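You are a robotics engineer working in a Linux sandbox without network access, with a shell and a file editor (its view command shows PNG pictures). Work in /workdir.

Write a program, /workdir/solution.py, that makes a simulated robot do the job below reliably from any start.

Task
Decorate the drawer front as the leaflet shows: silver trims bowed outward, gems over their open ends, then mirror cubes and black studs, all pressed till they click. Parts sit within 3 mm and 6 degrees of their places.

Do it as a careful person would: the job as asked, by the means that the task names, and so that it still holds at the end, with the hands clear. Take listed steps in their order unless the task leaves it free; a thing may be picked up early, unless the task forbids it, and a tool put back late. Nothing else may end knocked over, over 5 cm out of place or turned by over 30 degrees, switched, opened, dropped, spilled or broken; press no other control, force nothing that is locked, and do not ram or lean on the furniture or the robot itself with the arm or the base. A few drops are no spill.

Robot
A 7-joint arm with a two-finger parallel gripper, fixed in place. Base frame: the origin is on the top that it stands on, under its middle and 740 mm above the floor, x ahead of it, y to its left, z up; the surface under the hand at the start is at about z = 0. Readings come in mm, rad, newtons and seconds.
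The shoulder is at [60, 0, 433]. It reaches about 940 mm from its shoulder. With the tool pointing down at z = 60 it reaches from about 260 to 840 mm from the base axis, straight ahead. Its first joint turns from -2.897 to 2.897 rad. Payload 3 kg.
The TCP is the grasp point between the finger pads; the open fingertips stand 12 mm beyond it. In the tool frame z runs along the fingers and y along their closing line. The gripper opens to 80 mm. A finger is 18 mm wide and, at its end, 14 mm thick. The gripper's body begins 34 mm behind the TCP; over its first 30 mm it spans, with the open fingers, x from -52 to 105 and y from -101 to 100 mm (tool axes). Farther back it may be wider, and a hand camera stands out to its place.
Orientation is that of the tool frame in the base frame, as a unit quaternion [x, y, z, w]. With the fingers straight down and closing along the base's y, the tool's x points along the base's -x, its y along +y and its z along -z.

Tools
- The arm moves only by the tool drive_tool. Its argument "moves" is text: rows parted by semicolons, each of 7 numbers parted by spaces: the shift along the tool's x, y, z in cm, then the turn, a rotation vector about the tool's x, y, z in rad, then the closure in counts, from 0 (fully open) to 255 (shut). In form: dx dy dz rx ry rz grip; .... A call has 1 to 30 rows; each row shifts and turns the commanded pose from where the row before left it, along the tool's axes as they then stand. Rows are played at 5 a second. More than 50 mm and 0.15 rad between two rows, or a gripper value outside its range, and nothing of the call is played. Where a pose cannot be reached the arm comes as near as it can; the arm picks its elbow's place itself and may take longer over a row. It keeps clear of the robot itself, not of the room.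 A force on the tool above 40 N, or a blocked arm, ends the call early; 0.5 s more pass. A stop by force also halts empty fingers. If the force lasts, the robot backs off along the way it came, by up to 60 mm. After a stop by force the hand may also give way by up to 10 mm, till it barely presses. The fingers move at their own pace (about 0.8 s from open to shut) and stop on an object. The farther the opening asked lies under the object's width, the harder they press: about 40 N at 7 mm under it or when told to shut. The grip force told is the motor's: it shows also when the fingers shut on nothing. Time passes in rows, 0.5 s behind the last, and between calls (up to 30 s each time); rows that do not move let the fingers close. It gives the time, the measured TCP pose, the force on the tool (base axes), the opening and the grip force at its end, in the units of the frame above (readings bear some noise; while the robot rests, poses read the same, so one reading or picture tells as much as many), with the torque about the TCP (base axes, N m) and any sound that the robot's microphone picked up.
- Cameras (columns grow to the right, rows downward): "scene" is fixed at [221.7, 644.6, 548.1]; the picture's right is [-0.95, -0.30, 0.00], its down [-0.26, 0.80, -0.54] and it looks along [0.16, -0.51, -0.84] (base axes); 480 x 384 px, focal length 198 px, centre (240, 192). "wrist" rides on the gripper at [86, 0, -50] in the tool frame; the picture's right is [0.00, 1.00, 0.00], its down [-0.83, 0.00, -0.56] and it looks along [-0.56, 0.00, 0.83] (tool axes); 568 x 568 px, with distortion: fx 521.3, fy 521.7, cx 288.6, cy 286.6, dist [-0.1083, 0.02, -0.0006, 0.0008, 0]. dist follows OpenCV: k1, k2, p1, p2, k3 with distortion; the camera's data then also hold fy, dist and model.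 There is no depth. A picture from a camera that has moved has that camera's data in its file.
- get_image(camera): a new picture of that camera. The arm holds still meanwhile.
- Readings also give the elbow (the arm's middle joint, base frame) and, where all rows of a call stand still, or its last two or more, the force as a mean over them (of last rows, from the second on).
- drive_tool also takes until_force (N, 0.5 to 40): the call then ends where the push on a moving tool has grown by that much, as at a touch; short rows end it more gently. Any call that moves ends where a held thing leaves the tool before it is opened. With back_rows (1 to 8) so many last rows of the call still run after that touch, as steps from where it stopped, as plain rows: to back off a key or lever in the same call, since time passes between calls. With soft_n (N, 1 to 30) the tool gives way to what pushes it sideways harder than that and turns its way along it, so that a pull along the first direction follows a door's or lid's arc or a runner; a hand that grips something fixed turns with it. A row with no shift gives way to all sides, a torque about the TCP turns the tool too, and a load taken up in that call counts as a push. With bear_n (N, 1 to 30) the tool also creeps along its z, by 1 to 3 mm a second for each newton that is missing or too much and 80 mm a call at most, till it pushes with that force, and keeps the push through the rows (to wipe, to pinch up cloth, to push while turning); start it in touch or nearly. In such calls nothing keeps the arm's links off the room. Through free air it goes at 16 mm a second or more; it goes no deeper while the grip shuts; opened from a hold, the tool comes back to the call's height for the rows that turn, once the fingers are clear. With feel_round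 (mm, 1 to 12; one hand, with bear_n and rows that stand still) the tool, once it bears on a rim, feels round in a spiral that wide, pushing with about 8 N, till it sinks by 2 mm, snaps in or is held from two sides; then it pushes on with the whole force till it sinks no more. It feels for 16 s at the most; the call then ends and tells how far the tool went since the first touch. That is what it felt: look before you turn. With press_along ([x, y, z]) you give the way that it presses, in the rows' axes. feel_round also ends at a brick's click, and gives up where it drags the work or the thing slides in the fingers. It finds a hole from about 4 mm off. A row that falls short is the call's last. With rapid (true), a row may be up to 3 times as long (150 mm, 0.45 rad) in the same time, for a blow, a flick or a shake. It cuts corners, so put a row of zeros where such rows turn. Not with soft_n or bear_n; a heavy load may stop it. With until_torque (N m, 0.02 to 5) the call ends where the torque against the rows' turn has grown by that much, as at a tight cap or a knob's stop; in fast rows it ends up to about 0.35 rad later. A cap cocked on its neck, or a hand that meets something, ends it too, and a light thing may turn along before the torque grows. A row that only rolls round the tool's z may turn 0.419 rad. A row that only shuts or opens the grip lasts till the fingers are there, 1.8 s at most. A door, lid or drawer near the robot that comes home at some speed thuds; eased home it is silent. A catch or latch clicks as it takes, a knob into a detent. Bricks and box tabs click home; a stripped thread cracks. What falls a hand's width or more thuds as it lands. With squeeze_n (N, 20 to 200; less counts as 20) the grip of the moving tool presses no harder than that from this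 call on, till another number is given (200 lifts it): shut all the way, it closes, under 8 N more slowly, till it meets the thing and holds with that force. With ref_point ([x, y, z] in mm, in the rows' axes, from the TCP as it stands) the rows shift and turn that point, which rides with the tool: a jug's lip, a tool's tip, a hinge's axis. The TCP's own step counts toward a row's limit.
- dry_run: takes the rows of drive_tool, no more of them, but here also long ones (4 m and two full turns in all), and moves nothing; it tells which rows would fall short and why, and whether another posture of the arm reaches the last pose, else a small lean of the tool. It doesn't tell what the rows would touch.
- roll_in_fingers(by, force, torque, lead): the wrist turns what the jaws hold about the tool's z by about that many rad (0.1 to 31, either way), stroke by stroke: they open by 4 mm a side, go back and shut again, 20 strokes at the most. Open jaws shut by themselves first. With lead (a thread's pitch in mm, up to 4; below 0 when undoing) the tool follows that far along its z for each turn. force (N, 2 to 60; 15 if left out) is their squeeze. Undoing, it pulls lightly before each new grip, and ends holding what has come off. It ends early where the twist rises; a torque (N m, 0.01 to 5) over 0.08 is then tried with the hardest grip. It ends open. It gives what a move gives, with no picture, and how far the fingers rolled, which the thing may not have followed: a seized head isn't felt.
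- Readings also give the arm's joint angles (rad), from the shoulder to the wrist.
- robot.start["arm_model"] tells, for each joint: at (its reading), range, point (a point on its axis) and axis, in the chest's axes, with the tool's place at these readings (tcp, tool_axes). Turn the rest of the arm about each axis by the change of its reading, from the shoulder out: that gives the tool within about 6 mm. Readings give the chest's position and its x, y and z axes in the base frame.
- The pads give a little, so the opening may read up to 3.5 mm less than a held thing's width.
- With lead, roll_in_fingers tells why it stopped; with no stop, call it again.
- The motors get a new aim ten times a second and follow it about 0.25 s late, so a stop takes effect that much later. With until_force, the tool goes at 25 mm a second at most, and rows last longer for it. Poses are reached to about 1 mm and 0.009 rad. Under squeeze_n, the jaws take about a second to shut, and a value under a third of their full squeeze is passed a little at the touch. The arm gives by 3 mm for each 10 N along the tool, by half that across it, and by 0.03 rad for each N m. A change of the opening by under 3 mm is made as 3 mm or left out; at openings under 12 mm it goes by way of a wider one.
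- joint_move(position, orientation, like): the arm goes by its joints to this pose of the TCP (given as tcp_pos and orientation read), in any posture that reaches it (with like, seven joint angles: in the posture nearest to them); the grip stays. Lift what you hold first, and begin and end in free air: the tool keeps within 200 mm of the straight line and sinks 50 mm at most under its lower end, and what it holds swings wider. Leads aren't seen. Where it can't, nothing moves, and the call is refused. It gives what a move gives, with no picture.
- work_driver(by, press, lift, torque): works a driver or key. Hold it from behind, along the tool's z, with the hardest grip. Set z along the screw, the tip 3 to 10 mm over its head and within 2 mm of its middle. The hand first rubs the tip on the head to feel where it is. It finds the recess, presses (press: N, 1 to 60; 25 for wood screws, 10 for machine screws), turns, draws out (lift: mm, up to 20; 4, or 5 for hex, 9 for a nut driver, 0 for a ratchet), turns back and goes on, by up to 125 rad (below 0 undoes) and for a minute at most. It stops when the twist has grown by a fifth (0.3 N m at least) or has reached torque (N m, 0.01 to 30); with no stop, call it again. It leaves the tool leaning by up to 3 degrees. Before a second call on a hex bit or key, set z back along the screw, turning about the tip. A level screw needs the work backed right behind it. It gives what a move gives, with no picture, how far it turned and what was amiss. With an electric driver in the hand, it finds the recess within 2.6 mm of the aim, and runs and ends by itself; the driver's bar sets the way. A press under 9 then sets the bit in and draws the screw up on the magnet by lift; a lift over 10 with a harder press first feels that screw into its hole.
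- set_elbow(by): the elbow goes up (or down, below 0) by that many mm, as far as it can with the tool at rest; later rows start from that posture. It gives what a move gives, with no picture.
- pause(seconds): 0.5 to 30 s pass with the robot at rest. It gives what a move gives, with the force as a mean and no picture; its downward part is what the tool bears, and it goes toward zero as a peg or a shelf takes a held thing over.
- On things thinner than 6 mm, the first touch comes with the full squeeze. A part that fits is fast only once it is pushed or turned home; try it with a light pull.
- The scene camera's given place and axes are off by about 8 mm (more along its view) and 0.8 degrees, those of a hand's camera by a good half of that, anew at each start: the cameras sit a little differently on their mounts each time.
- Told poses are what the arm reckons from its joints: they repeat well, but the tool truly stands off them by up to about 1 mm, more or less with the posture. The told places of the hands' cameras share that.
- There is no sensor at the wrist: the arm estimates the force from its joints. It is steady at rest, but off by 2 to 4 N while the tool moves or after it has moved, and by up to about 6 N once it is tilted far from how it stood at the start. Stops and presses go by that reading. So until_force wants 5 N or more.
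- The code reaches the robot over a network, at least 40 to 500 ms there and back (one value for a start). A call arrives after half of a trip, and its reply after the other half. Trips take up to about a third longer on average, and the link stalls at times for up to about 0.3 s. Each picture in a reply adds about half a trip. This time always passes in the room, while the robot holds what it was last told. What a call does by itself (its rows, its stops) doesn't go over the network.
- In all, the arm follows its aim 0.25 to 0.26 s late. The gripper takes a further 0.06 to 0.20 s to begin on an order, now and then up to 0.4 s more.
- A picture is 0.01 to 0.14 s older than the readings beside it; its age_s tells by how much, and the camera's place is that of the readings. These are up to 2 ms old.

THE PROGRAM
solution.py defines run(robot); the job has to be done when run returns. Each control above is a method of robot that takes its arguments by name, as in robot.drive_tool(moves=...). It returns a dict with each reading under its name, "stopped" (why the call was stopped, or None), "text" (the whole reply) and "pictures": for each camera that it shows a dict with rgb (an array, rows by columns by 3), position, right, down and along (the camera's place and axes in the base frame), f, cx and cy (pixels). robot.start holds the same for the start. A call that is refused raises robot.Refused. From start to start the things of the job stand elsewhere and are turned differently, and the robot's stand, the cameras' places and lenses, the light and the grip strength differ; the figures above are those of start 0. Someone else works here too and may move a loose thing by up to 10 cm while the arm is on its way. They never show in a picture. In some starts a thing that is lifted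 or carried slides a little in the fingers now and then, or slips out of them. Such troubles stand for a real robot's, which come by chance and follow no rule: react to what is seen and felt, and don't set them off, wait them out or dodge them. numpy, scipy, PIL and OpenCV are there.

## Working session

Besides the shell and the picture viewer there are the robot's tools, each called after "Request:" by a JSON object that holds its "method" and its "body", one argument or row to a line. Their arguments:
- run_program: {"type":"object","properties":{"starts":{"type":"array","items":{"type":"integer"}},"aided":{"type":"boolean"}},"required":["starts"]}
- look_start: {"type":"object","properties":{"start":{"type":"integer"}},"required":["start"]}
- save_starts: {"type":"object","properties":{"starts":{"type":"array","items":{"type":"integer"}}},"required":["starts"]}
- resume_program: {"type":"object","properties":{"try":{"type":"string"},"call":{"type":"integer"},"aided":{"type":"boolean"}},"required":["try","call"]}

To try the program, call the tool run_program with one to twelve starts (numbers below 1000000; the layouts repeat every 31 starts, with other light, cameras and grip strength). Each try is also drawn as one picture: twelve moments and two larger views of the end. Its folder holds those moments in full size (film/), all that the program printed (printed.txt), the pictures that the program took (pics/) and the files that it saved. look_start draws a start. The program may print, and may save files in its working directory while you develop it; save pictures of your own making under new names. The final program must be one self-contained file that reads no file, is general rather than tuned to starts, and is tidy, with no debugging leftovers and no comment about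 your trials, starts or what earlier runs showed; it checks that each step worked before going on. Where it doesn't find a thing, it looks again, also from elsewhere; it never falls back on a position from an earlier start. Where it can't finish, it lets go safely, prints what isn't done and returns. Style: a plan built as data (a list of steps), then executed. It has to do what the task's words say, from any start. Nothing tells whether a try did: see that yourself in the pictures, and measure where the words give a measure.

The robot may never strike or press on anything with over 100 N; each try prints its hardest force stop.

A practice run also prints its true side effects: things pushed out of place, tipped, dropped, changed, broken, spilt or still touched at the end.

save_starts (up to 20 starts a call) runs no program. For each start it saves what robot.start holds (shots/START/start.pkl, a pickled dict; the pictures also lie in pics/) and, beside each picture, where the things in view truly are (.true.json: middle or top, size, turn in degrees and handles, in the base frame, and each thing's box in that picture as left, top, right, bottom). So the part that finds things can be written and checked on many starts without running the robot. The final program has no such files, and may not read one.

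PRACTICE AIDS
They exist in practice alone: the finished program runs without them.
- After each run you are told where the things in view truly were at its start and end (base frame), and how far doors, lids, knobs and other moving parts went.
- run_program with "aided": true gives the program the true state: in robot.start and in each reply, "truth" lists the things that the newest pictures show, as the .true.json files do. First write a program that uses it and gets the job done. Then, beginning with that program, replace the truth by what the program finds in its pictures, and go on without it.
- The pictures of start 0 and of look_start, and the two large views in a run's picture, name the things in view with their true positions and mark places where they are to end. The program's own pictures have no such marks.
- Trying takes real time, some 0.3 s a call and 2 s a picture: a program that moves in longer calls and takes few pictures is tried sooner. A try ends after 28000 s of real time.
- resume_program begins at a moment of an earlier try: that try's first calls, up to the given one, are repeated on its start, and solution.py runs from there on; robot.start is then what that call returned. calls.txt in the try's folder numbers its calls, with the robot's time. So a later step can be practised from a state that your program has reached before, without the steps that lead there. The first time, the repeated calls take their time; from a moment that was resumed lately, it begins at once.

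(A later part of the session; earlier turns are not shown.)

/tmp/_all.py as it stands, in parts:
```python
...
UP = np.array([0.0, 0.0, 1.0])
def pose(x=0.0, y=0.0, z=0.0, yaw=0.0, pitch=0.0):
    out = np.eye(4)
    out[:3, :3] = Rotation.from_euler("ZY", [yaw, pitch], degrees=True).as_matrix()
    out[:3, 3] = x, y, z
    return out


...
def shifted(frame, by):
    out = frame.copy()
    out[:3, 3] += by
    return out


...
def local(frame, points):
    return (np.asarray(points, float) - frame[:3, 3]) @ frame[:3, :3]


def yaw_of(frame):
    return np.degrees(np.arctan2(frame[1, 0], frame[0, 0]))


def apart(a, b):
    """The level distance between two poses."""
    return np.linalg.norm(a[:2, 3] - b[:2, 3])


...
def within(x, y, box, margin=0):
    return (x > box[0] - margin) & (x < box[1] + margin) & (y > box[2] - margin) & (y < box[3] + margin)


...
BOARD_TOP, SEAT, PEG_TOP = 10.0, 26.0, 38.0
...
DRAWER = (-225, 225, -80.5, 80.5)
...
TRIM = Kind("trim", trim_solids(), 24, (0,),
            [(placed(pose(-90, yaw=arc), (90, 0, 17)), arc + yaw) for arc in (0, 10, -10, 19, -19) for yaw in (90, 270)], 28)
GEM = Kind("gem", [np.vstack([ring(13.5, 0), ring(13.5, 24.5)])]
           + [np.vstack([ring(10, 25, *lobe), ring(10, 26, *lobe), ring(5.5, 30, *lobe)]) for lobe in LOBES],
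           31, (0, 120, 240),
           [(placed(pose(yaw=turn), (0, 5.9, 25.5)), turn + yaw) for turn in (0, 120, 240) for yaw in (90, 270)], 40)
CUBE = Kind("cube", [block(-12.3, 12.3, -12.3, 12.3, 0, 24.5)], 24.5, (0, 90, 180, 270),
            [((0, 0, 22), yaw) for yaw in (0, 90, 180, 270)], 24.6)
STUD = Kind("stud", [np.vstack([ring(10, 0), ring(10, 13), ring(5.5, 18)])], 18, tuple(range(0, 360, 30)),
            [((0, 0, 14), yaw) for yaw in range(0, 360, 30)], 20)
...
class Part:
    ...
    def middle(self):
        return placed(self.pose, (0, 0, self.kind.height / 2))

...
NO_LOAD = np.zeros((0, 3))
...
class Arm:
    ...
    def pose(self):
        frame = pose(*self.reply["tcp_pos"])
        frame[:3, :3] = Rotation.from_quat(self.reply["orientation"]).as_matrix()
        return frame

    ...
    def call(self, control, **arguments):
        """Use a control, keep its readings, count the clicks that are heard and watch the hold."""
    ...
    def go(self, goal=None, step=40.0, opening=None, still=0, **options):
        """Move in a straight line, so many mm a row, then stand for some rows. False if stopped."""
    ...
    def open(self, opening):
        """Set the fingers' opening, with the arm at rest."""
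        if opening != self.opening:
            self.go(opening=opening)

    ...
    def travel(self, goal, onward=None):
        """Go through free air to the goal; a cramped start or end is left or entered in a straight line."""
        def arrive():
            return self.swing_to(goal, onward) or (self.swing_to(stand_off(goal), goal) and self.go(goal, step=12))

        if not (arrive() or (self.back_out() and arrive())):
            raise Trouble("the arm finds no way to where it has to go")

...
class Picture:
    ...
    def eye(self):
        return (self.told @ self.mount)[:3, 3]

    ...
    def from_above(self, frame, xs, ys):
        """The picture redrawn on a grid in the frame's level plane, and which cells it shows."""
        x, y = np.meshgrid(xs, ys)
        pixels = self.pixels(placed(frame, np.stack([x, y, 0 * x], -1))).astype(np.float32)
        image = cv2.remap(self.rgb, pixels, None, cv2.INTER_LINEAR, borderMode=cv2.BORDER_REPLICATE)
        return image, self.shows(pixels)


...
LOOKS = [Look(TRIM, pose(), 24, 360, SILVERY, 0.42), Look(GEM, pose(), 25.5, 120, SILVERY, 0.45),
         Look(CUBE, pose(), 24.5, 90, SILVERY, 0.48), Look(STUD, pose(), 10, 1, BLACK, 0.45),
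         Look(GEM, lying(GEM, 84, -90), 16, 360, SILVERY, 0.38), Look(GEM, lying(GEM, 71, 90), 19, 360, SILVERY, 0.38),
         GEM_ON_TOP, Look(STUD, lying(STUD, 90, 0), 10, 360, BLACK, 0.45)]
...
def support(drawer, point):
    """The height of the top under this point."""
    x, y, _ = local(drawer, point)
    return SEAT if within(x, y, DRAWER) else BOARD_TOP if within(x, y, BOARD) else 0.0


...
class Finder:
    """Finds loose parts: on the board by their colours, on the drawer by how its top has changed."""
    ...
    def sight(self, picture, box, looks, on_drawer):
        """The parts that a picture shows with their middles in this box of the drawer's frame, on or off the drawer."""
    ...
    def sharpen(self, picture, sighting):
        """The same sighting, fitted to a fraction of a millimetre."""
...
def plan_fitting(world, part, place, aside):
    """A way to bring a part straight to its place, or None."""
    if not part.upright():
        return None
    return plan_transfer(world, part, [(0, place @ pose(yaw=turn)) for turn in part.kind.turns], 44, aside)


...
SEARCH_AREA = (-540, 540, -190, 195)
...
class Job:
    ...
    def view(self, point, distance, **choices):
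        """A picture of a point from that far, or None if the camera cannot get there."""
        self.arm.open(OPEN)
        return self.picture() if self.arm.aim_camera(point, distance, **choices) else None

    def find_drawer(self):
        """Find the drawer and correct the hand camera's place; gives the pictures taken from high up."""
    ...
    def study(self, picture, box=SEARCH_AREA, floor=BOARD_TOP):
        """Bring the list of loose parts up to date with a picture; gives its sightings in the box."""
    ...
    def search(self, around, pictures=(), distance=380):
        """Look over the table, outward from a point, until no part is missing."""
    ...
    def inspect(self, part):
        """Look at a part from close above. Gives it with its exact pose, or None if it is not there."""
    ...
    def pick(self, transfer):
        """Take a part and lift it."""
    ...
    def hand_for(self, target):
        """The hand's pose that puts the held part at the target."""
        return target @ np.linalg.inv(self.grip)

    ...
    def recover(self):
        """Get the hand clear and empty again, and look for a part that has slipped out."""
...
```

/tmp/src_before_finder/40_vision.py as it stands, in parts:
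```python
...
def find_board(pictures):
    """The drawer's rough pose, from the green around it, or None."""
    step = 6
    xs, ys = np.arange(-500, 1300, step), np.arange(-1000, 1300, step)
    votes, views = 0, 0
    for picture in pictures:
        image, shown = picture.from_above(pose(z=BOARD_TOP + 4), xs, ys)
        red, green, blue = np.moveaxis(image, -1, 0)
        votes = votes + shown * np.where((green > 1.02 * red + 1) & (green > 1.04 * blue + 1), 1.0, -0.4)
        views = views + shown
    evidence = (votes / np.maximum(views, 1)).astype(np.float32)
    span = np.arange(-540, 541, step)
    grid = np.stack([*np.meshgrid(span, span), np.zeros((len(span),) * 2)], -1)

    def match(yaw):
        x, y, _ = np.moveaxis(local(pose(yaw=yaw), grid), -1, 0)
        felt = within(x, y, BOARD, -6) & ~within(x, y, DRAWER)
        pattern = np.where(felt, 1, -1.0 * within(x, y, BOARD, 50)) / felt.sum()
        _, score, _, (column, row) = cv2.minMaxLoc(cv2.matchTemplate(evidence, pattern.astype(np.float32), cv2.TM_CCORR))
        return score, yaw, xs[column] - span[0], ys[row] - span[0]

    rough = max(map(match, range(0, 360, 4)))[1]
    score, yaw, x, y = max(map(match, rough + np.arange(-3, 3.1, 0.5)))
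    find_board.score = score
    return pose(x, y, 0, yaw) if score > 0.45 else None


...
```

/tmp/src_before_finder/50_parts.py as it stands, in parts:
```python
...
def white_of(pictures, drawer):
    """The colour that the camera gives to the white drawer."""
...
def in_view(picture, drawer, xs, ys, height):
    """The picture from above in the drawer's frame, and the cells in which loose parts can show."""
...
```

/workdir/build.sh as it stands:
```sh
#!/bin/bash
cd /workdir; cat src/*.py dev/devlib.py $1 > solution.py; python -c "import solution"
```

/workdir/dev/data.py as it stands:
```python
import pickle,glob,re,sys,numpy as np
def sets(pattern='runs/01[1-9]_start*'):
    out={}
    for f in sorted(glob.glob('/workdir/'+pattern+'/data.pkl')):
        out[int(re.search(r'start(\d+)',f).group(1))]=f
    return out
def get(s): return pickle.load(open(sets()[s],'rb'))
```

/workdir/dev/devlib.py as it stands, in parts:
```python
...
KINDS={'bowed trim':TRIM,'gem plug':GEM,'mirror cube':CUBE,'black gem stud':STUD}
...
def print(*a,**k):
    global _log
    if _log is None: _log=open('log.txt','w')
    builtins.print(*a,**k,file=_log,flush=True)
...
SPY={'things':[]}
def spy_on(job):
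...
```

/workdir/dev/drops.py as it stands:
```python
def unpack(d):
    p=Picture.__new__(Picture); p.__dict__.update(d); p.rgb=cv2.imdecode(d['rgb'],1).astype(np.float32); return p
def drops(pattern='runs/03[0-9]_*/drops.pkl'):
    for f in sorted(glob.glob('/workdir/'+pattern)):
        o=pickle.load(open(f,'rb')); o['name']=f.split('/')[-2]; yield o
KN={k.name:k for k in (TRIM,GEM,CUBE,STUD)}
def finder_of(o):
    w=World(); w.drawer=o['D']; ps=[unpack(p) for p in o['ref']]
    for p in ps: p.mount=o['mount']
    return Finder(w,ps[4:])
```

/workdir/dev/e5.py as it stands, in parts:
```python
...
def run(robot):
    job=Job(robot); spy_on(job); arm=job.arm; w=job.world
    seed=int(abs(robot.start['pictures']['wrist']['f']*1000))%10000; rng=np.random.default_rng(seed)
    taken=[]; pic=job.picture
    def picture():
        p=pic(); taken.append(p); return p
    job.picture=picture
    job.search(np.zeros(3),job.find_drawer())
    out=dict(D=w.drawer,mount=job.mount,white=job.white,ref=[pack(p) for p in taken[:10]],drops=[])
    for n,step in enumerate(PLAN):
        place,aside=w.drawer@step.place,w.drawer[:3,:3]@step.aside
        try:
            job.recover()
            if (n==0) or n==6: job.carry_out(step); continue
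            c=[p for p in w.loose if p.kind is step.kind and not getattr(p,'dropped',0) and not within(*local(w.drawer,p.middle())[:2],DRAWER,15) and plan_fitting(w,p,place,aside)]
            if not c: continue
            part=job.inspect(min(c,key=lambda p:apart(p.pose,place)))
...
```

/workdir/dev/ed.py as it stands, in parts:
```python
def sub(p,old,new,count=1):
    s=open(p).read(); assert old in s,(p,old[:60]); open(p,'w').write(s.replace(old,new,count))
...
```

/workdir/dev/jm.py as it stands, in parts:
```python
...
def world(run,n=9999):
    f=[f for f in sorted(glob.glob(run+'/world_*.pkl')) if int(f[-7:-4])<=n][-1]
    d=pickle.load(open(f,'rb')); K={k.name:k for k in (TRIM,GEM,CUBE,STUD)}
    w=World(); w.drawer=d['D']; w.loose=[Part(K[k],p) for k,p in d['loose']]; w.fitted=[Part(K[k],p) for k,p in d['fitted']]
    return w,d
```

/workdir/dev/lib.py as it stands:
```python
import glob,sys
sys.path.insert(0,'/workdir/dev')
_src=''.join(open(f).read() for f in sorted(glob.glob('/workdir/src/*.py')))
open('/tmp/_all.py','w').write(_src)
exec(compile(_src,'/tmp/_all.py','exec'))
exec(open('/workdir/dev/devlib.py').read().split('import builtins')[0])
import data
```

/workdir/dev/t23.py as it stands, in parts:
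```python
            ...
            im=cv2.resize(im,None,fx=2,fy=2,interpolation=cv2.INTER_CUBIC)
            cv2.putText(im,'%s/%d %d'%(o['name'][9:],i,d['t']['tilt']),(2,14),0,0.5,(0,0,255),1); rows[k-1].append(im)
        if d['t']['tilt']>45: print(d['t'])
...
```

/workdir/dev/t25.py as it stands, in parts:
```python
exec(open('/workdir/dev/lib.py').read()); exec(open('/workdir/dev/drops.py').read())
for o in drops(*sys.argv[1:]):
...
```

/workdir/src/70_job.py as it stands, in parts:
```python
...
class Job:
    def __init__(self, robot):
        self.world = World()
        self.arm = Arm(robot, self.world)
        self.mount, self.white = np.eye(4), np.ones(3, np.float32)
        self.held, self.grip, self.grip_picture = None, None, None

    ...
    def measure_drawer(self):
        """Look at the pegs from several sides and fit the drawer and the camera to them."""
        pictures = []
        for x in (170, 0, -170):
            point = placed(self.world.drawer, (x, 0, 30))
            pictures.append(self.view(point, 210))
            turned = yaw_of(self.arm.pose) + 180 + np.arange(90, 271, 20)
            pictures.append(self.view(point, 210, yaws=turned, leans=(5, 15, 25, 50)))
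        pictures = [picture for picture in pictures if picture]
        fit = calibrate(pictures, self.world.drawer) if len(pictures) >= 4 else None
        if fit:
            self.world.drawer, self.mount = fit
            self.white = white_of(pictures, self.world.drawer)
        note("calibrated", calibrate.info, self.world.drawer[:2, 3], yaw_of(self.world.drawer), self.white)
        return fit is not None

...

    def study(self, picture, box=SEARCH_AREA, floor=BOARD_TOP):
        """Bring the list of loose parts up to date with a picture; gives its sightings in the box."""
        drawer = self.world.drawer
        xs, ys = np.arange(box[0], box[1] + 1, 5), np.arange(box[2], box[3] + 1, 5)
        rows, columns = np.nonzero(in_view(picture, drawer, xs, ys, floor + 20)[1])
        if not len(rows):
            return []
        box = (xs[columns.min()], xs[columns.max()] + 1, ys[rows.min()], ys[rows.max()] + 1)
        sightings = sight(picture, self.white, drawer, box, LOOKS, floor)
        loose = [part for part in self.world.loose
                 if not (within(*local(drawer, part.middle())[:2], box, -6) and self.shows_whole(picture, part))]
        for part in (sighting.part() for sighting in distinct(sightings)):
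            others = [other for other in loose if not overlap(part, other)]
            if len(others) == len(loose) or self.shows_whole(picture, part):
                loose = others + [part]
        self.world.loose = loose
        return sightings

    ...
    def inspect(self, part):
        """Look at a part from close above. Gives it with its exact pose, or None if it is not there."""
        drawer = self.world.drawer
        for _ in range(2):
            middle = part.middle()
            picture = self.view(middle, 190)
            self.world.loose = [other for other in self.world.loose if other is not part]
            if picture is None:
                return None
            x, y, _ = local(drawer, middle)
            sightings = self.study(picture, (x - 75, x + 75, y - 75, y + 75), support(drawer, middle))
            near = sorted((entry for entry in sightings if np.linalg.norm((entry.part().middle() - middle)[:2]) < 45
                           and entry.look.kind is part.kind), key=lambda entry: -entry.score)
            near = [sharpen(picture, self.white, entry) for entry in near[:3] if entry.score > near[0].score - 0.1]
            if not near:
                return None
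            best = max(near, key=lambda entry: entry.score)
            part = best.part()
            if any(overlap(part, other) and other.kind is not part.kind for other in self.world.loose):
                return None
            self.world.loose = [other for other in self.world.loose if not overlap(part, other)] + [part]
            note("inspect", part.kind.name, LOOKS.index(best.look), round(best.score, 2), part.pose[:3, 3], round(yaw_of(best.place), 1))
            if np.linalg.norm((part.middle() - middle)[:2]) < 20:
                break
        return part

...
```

View /tmp/m.png

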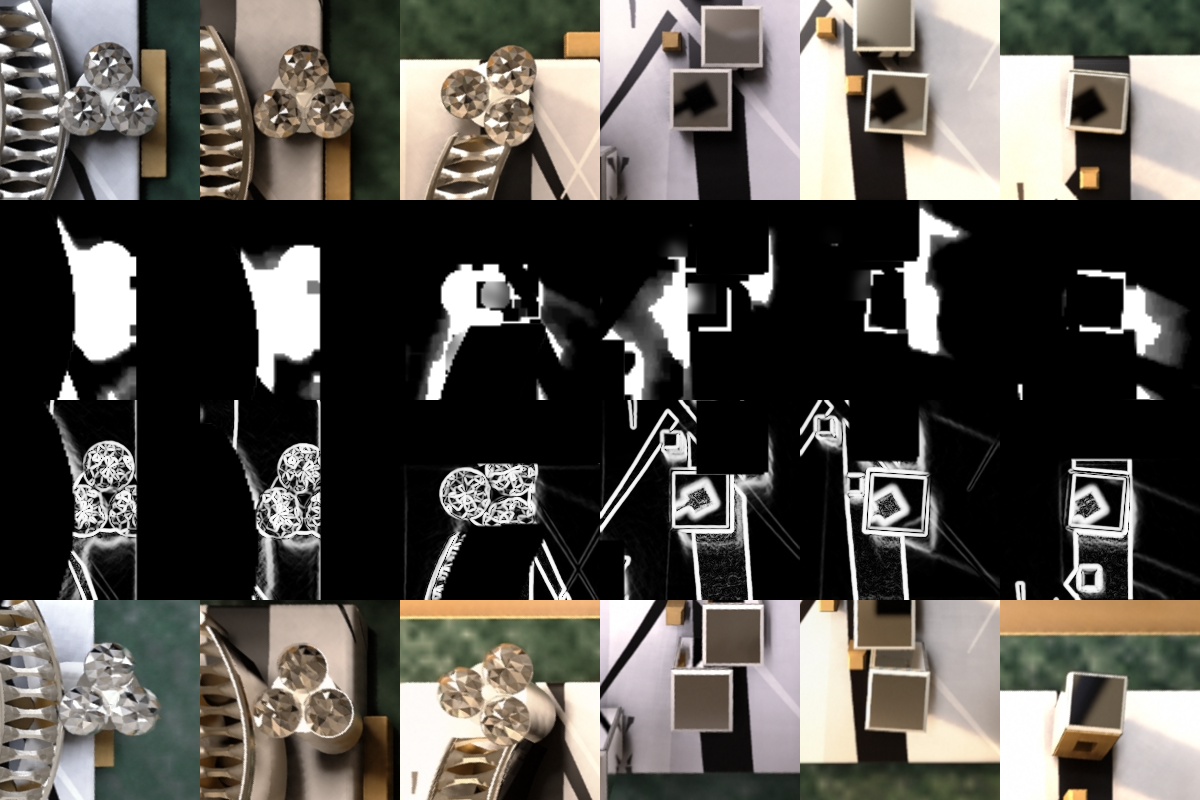

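```bash
cd /workdir && cat dev/ed.py && python - <<'EOF'
exec(open('/workdir/dev/ed.py').read())
sub(J,"        self.mount, self.white = np.eye(4), np.ones(3, np.float32)\n","        self.mount, self.finder = np.eye(4), None\n")
sub(J,"            self.white = white_of(pictures, self.world.drawer)\n","            for picture in pictures:\n                picture.mount = self.mount\n            self.finder = Finder(self.world, pictures)\n")
sub(J,"yaw_of(self.world.drawer), self.white)","yaw_of(self.world.drawer))")
sub(J,"def study(self, picture, box=SEARCH_AREA, floor=BOARD_TOP):","def study(self, picture, box=SEARCH_AREA, on_drawer=False):")
sub(J,"np.nonzero(in_view(picture, drawer, xs, ys, floor + 20)[1])","np.nonzero(picture.from_above(shifted(drawer, 35 * UP), xs, ys)[1])")
sub(J,"sight(picture, self.white, drawer, box, LOOKS, floor)","self.finder.sight(picture, box, LOOKS, on_drawer)")
sub(J,"y + 75), support(drawer, middle))","y + 75), support(drawer, middle) == SEAT)")
sub(J,"sharpen(picture, self.white, entry)","self.finder.sharpen(picture, entry)")
sub(D,"white=job.white,","white=job.finder.white,")
EOF
cat > dev/e6.py <<'EOF'

def pack(p): 
    q=copy.copy(p); d=dict(q.__dict__); d['rgb']=cv2.imencode('.png',p.rgb.astype(np.uint8))[1]; return d
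def run(robot):
    job=Job(robot); spy_on(job); arm=job.arm; w=job.world
    seed=int(abs(robot.start['pictures']['wrist']['f']*1000))%10000; rng=np.random.default_rng(seed)
    taken=[]; pic=job.picture
    def picture():
        p=pic(); taken.append(p); return p
    job.picture=picture
    job.search(np.zeros(3),job.find_drawer())
    out=dict(D=w.drawer,mount=job.mount,ref=[pack(p) for p in taken[:10]],drops=[])
    others=[]
    for kind in (GEM,CUBE,STUD,GEM,CUBE,GEM,STUD,CUBE,GEM,TRIM):
        try:
            job.recover()
            for _ in range(20):
                place=w.drawer@pose(rng.uniform(-190,190),rng.uniform(-45,60),SEAT,rng.uniform(0,360))
                if all(np.linalg.norm((np.array(t['centre'])-place[:3,3])[:2])>75 for t in others): break
            c=[p for p in w.loose if p.kind is kind and not within(*local(w.drawer,p.middle())[:2],DRAWER,15) and plan_fitting(w,p,place,np.zeros(3))]
            if not c: continue
            part=job.inspect(min(c,key=lambda p:apart(p.pose,place)))
            tr=part and plan_fitting(w,part,place,np.zeros(3))
            if not tr: continue
            job.pick(tr); home=job.hand_for(tr.target); mode=rng.choice(['hover','move'])
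            a=shifted(home,rng.uniform(45,70)*UP); arm.travel(a,onward=home)
            if mode=='move':
                d=pose(yaw=rng.uniform(0,360))[:3,0]
                row=' '.join('%.4f'%v for v in -d@a[:3,:3]*1.5)+' 0 0 0 '
                arm.load=NO_LOAD
                arm.call('drive_tool',moves=';'.join(row+'60' for i in range(3))); arm.aim=arm.pose; arm.opening=61
            else:
                arm.load=NO_LOAD; arm.open(kind.width+14)
            at=arm.pose[:3,3]
            job.held=None
            arm.go(shifted(arm.aim,60*UP),step=12)
            far=job.view(np.r_[at[:2],26],300); 
            ts=[t for t in SPY['now'] if KINDS.get(t['name']) is kind and not any(np.linalg.norm((p.middle()-t['centre'])[:2])<9 for p in w.loose) and not any(np.linalg.norm(np.array(u['centre'])-t['centre'])<9 for u in others)]
            if not ts: print('OUT',kind.name,mode,'lost'); continue
            t=min(ts,key=lambda t:np.linalg.norm((at-t['centre'])[:2]))
            near=job.view(np.array(t['centre'],float),190); truth=SPY['now']
            side=job.view(np.array(t['centre'],float),190,leans=(0,10,70),yaws=yaw_of(arm.pose)+180+np.arange(60,301,30))
            print('OUT',kind.name,mode,'at',local(w.drawer,t['centre']).round(),'tilt',t['tilt'],'off %.0f'%np.linalg.norm((at-t['centre'])[:2]),'clicks',arm.clicks)
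            out['drops'].append(dict(kind=kind.name,mode=mode,t=t,at=at,truth=truth,fitted=[],others=list(others),pics=[p and pack(p) for p in (far,near,side)]))
            others.append(t)
            w.fitted.append(Part(kind,pose(*t['centre'][:2],t['foot_top_z'][1]-kind.height,t['yaw'])))
        except Trouble as e: print('trouble',e)
    pickle.dump(out,open('drops.pkl','wb'))
EOF
./build.sh dev/e6.py
```

```text
def sub(p,old,new,count=1):
    s=open(p).read(); assert old in s,(p,old[:60]); open(p,'w').write(s.replace(old,new,count))
def between(p,a,b,new):
    s=open(p).read(); i=s.index(a); j=s.index(b,i) if b else len(s); open(p,'w').write(s[:i]+new+s[j:])
H,K,A,V,S,P,J,D=['/workdir/'+x for x in 'src/10_head.py src/20_kin.py src/30_arm.py src/40_vision.py src/50_parts.py src/60_plan.py src/70_job.py dev/devlib.py'.split()]
```

Request:
{"method": "run_program", "body": {
  "starts": [13,15,19,22,27],
  "aided": true
}}

```text
start 13: the program ran to its end; ended at 375 s after 214 calls; force stops 0; side effects: none; picture: runs/031_start13/film.png
truly, at the start (base frame, mm): bowed trim middle [234.0, 645.0, 22.0], turned -94.0 degrees; bowed trim middle [236.0, 45.0, 22.0], turned -86.0 degrees; gem plug middle [406.0, 401.0, 25.0], turned 19.0 degrees; gem plug middle [410.0, 730.0, 25.0], turned -170.0 degrees; gem plug middle [340.0, 68.0, 25.0], turned 42.0 degrees; gem plug middle [418.0, -55.0, 25.0], turned -92.0 degrees; mirror cube middle [409.0, 592.0, 22.0], turned -36.0 degrees; mirror cube middle [399.0, 518.0, 22.0], turned -168.0 degrees; mirror cube middle [396.0, 234.0, 22.0], turned -97.0 degrees; mirror cube middle [407.0, 139.0, 22.0], turned -171.0 degrees; black gem stud middle [225.0, -40.0, 19.0], turned -90.0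 degrees; leaflet middle [577.0, 345.0, 133.0], turned -90.0 degrees; green project board middle [305.0, 345.0, 13.0], turned -90.0 degrees; drawer front middle [260.0, 345.0, 24.0], turned -90.0 degrees
truly, at the end (base frame, mm): bowed trim middle [218.0, 274.0, 43.0], turned -111.0 degrees; bowed trim middle [236.0, 45.0, 22.0], turned -86.0 degrees; gem plug middle [367.0, 418.0, 23.0], turned 84.0 degrees; gem plug middle [365.0, 505.0, 23.0], turned 61.0 degrees; gem plug middle [197.0, 329.0, 39.0], turned -35.0 degrees; gem plug middle [280.0, 223.0, 44.0], turned -72.0 degrees; mirror cube middle [409.0, 592.0, 22.0], turned -36.0 degrees; mirror cube middle [399.0, 518.0, 22.0], turned -169.0 degrees; mirror cube middle [243.0, 460.0, 38.0], turned 129.0 degrees; mirror cube middle [395.0, 237.0, 22.0], turned -154.0 degrees; black gem stud middle [270.0, 287.0, 35.0], turned -110.0 degrees; drawer front middle [260.0, 345.0, 24.0], turned -90.0 degrees; green project board middle [305.0, 345.0, 13.0], turned -90.0 degrees; leaflet middle [577.0, 345.0, 133.0], turned -90.0 degrees

start 15: the program ran to its end; ended at 275 s after 163 calls; force stops 0; side effects: none; picture: runs/031_start15/film.png
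truly, at the start (base frame, mm): bowed trim middle [234.0, 545.0, 22.0], turned -94.0 degrees; bowed trim middle [236.0, -55.0, 22.0], turned -86.0 degrees; gem plug middle [330.0, 588.0, 25.0], turned -14.0 degrees; gem plug middle [450.0, -118.0, 25.0], turned 35.0 degrees; gem plug middle [299.0, -228.0, 13.0], turned 11.0 degrees; mirror cube middle [413.0, 480.0, 22.0], turned 74.0 degrees; mirror cube middle [402.0, 384.0, 22.0], turned 122.0 degrees; mirror cube middle [410.0, 130.0, 22.0], turned -88.0 degrees; mirror cube middle [401.0, 42.0, 22.0], turned 58.0 degrees; black gem stud middle [230.0, 604.0, 19.0], turned -33.0 degrees; black gem stud middle [224.0, -117.0, 19.0], turned 171.0 degrees; drawer front middle [260.0, 245.0, 24.0], turned -90.0 degrees; green project board middle [305.0, 245.0, 13.0], turned -90.0 degrees; leaflet middle [577.0, 245.0, 133.0], turned -90.0 degrees
truly, at the end (base frame, mm): bowed trim middle [234.0, 545.0, 22.0], turned -94.0 degrees; bowed trim middle [236.0, -55.0, 22.0], turned -86.0 degrees; gem plug middle [316.0, 299.0, 41.0], turned -68.0 degrees; gem plug middle [300.0, 105.0, 41.0], turned -3.0 degrees; gem plug middle [299.0, -228.0, 13.0], turned 11.0 degrees; mirror cube middle [413.0, 480.0, 22.0], turned 74.0 degrees; mirror cube middle [312.0, 387.0, 38.0], turned 138.0 degrees; mirror cube middle [32.0, 305.0, 12.0], turned 42.0 degrees; mirror cube middle [219.0, 260.0, 38.0], turned 111.0 degrees; black gem stud middle [227.0, 364.0, 35.0], turned -24.0 degrees; black gem stud middle [236.0, 157.0, 35.0], turned -116.0 degrees; drawer front middle [260.0, 245.0, 24.0], turned -90.0 degrees; green project board middle [305.0, 245.0, 13.0], turned -90.0 degrees; leaflet middle [577.0, 245.0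, 133.0], turned -90.0 degrees

start 19: the program ran to its end; ended at 390 s after 226 calls; force stops 0; side effects: none; picture: runs/031_start19/film.png
truly, at the start (base frame, mm): bowed trim middle [234.0, 645.0, 22.0], turned -94.0 degrees; bowed trim middle [236.0, 45.0, 22.0], turned -86.0 degrees; gem plug middle [422.0, 661.0, 25.0], turned -59.0 degrees; gem plug middle [408.0, 760.0, 25.0], turned 75.0 degrees; gem plug middle [439.0, -27.0, 25.0], turned 20.0 degrees; gem plug middle [285.0, -42.0, 25.0], turned 116.0 degrees; mirror cube middle [427.0, 519.0, 22.0], turned 128.0 degrees; mirror cube middle [410.0, 460.0, 22.0], turned -93.0 degrees; mirror cube middle [415.0, 244.0, 22.0], turned 23.0 degrees; mirror cube middle [410.0, 155.0, 22.0], turned -83.0 degrees; black gem stud middle [225.0, 730.0, 19.0], turned -90.0 degrees; black gem stud middle [225.0, -40.0, 19.0], turned -90.0 degrees; leaflet middle [577.0, 345.0, 133.0], turned -90.0 degrees; green project board middle [305.0, 345.0, 13.0], turned -90.0 degrees; drawer front middle [260.0, 345.0, 24.0], turned -90.0 degrees
truly, at the end (base frame, mm): bowed trim middle [209.0, 655.0, 22.0], turned -92.0 degrees; bowed trim middle [236.0, 45.0, 22.0], turned -86.0 degrees; gem plug middle [303.0, 412.0, 41.0], turned -70.0 degrees; gem plug middle [310.0, 319.0, 41.0], turned 25.0 degrees; gem plug middle [276.0, 248.0, 41.0], turned -163.0 degrees; mirror cube middle [221.0, 408.0, 38.0], turned 127.0 degrees; mirror cube middle [94.0, 429.0, 12.0], turned 142.0 degrees; mirror cube middle [321.0, 234.0, 38.0], turned 136.0 degrees; mirror cube middle [410.0, 155.0, 22.0], turned -83.0 degrees; black gem stud middle [244.0, 505.0, 35.0], turned -73.0 degrees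; black gem stud middle [410.0, 44.0, 19.0], turned 30.0 degrees; drawer front middle [260.0, 345.0, 24.0], turned -90.0 degrees; green project board middle [305.0, 345.0, 13.0], turned -90.0 degrees

start 22: the program ran to its end; ended at 344 s after 231 calls; force stops 0; side effects: none; picture: runs/031_start22/film.png
truly, at the start (base frame, mm): bowed trim middle [245.0, 621.0, 22.0], turned -81.0 degrees; bowed trim middle [236.0, 45.0, 22.0], turned -86.0 degrees; gem plug middle [407.0, 454.0, 25.0], turned -98.0 degrees; gem plug middle [304.0, 729.0, 25.0], turned 115.0 degrees; gem plug middle [428.0, 54.0, 25.0], turned 69.0 degrees; gem plug middle [388.0, -33.0, 25.0], turned 50.0 degrees; mirror cube middle [410.0, 535.0, 22.0], turned -98.0 degrees; mirror cube middle [399.0, 368.0, 22.0], turned 127.0 degrees; mirror cube middle [410.0, 230.0, 22.0], turned -88.0 degrees; mirror cube middle [406.0, 165.0, 22.0], turned 18.0 degrees; black gem stud middle [237.0, 700.0, 19.0], turned -133.0 degrees; drawer front middle [260.0, 345.0, 24.0], turned -90.0 degrees; green project board middle [305.0, 345.0, 13.0], turned -90.0 degrees
truly, at the end (base frame, mm): bowed trim middle [291.0, 407.0, 38.0], turned 57.0 degrees; gem plug middle [396.0, 405.0, 25.0], turned -84.0 degrees; gem plug middle [325.0, 527.0, 39.0], turned 103.0 degrees; gem plug middle [224.0, 296.0, 41.0], turned -93.0 degrees; gem plug middle [374.0, 359.0, 23.0], turned -166.0 degrees; mirror cube middle [410.0, 535.0, 22.0], turned -98.0 degrees; mirror cube middle [212.0, 369.0, 38.0], turned -48.0 degrees; black gem stud middle [237.0, 700.0, 19.0], turned -133.0 degrees; black gem stud middle [256.0, 450.0, 35.0], turned 113.0 degrees; drawer front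 middle [260.0, 345.0, 24.0], turned -90.0 degrees; green project board middle [305.0, 345.0, 13.0], turned -90.0 degrees; leaflet middle [577.0, 345.0, 133.0], turned -90.0 degrees

start 27: the program ran to its end; ended at 280 s after 155 calls; force stops 0; side effects: none; picture: runs/031_start27/film.png
truly, at the start (base frame, mm): bowed trim middle [234.0, 595.0, 22.0], turned -94.0 degrees; bowed trim middle [236.0, -5.0, 22.0], turned -86.0 degrees; gem plug middle [376.0, 633.0, 25.0], turned -38.0 degrees; gem plug middle [369.0, 711.0, 25.0], turned 161.0 degrees; gem plug middle [416.0, -107.0, 25.0], turned -173.0 degrees; gem plug middle [297.0, -162.0, 13.0], turned -32.0 degrees; mirror cube middle [421.0, 525.0, 22.0], turned -57.0 degrees; mirror cube middle [410.0, 374.0, 22.0], turned 104.0 degrees; mirror cube middle [415.0, 206.0, 22.0], turned -134.0 degrees; mirror cube middle [410.0, 105.0, 22.0], turned -83.0 degrees; black gem stud middle [225.0, 680.0, 19.0], turned -90.0 degrees; black gem stud middle [225.0, -90.0, 19.0], turned -90.0 degrees; leaflet middle [577.0, 295.0, 133.0], turned -90.0 degrees; green project board middle [305.0, 295.0, 13.0], turned -90.0 degrees; drawer front middle [260.0, 295.0, 24.0], turned -90.0 degrees
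truly, at the end (base frame, mm): bowed trim middle [234.0, 595.0, 22.0], turned -94.0 degrees; bowed trim middle [236.0, -5.0, 22.0], turned -86.0 degrees; gem plug middle [237.0, 424.0, 41.0], turned -164.0 degrees; gem plug middle [369.0, 711.0, 25.0], turned 161.0 degrees; gem plug middle [284.0, 154.0, 41.0], turned 178.0 degrees; mirror cube middle [421.0, 525.0, 22.0], turned -57.0 degrees; mirror cube middle [234.0, 356.0, 38.0], turned -43.0 degrees; mirror cube middle [279.0, 265.0, 38.0], turned 8.0 degrees; black gem stud middle [321.0, 317.0, 35.0], turned -93.0 degrees; drawer front middle [260.0, 295.0, 24.0], turned -90.0 degrees; green project board middle [305.0, 295.0, 13.0], turned -90.0 degrees; leaflet middle [577.0, 295.0, 133.0], turned -90.0 degrees
```

```bash
cd /workdir; for d in runs/031_*; do echo $d; grep -E "^(OUT|trouble)" $d/log.txt | cut -c1-110; done
```

```text
runs/031_start13
OUT gem move at [-73. 106.  23.] tilt 83 off 30 clicks 0
OUT cube move at [-115.  -18.   38.] tilt 180 off 74 clicks 0
trouble the arm finds no way to where it has to go
OUT gem move at [-160.  104.   23.] tilt 83 off 68 clicks 0
trouble the fingers did not close on the cube as expected
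OUT gem hover at [ 16. -64.  39.] tilt 83 off 50 clicks 0
OUT stud move at [58.  9. 35.] tilt 0 off 41 clicks 0
OUT gem move at [122.  19.  44.] tilt 85 off 67 clicks 0
OUT trim move at [ 71. -43.  43.] tilt 173 off 21 clicks 0
runs/031_start15
OUT gem move at [-55.  55.  41.] tilt 0 off 40 clicks 0
OUT cube move at [ -61. -229.   12.] tilt 0 off 222 clicks 0
OUT stud move at [ 87. -25.  35.] tilt 0 off 28 clicks 0
OUT gem move at [139.  39.  41.] tilt 0 off 48 clicks 0
OUT cube move at [-143.   51.   38.] tilt 0 off 43 clicks 0
OUT stud hover at [-120.  -34.   35.] tilt 0 off 2 clicks 0
OUT cube hover at [-16. -42.  38.] tilt 0 off 4 clicks 0
runs/031_start19
OUT gem move at [-69.  42.  41.] tilt 0 off 57 clicks 0
OUT cube move at [ -85. -167.   12.] tilt 180 off 167 clicks 0
trouble the arm finds no way to where it has to go
OUT gem move at [-189.   70.   38.] tilt 90 off 27 clicks 0
OUT cube hover at [-64. -40.  38.] tilt 0 off 1 clicks 0
OUT gem move at [95. 16. 41.] tilt 0 off 29 clicks 0
OUT stud move at [-161.  -17.   35.] tilt 0 off 34 clicks 0
OUT cube move at [109.  61.  38.] tilt 180 off 95 clicks 0
OUT gem hover at [24. 50. 41.] tilt 0 off 5 clicks 0
trouble the part slipped out of the fingers
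runs/031_start22
OUT gem move at [-60. 135.  25.] tilt 180 off 35 clicks 0
OUT cube move at [-24. -48.  38.] tilt 90 off 48 clicks 0
trouble the arm finds no way to where it has to go
OUT gem move at [-182.   65.   39.] tilt 83 off 34 clicks 0
OUT cube move at [102.  42.  38.] tilt 0 off 35 clicks 0
OUT gem hover at [ 49. -36.  41.] tilt 0 off 6 clicks 0
OUT stud move at [-105.   -4.   35.] tilt 0 off 38 clicks 0
OUT cube move at [98. 13. 38.] tilt 90 off 111 clicks 0
OUT gem move at [-14. 114.  23.] tilt 83 off 73 clicks 0
OUT trim hover at [-62.  31.  38.] tilt 0 off 29 clicks 0
runs/031_start27
OUT gem move at [ 53. 116.  25.] tilt 0 off 90 clicks 0
OUT cube move at [-61. -26.  38.] tilt 180 off 28 clicks 0
OUT stud move at [ 84. -18.  35.] tilt 0 off 35 clicks 0
OUT gem move at [141.  25.  41.] tilt 0 off 35 clicks 0
OUT cube hover at [30. 19. 38.] tilt 90 off 13 clicks 0
OUT gem hover at [-129.  -23.   41.] tilt 0 off 8 clicks 0
OUT stud move at [-22.  61.  35.] tilt 0 off 16 clicks 0
```

```bash
cd /workdir && cat > dev/t26.py <<'EOF'
exec(open('/workdir/dev/lib.py').read()); exec(open('/workdir/dev/drops.py').read())
rows=[]
for o in drops('runs/031_*/drops.pkl'):
    for i,d in enumerate(o['drops']):
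        c=np.array(d['t']['centre'],float); lc=local(o['D'],c)
        if not (d['t']['tilt']>5 and (within(*lc[:2],DRAWER) or d['kind']=='cube')) and not (d['kind']=='cube' and lc[1]<-150): continue
        if d['pics'][1] is None: continue
        p=unpack(d['pics'][1]); span=np.arange(-32,32,0.4)
        fr=pose(*c[:2],c[2]+8,yaw_of(o['D'])); im=p.from_above(fr,span,span)[0]
        q=unpack(d['pics'][2]) if d['pics'][2] else p; im2=q.from_above(fr,span,span)[0]
        t=np.vstack([im[...,::-1],im2[...,::-1]]).clip(0,255).astype(np.uint8).copy()
        cv2.putText(t,'%s/%d %d'%(o['name'][9:],i,d['t']['tilt']),(2,12),0,0.45,(0,0,255),1); rows.append(t)
while len(rows)%7: rows.append(0*rows[0])
cv2.imwrite('/tmp/m.png',np.vstack([np.hstack(rows[i:i+7]) for i in range(0,len(rows),7)]))
EOF
python dev/t26.py
```

```text
(no output)
```

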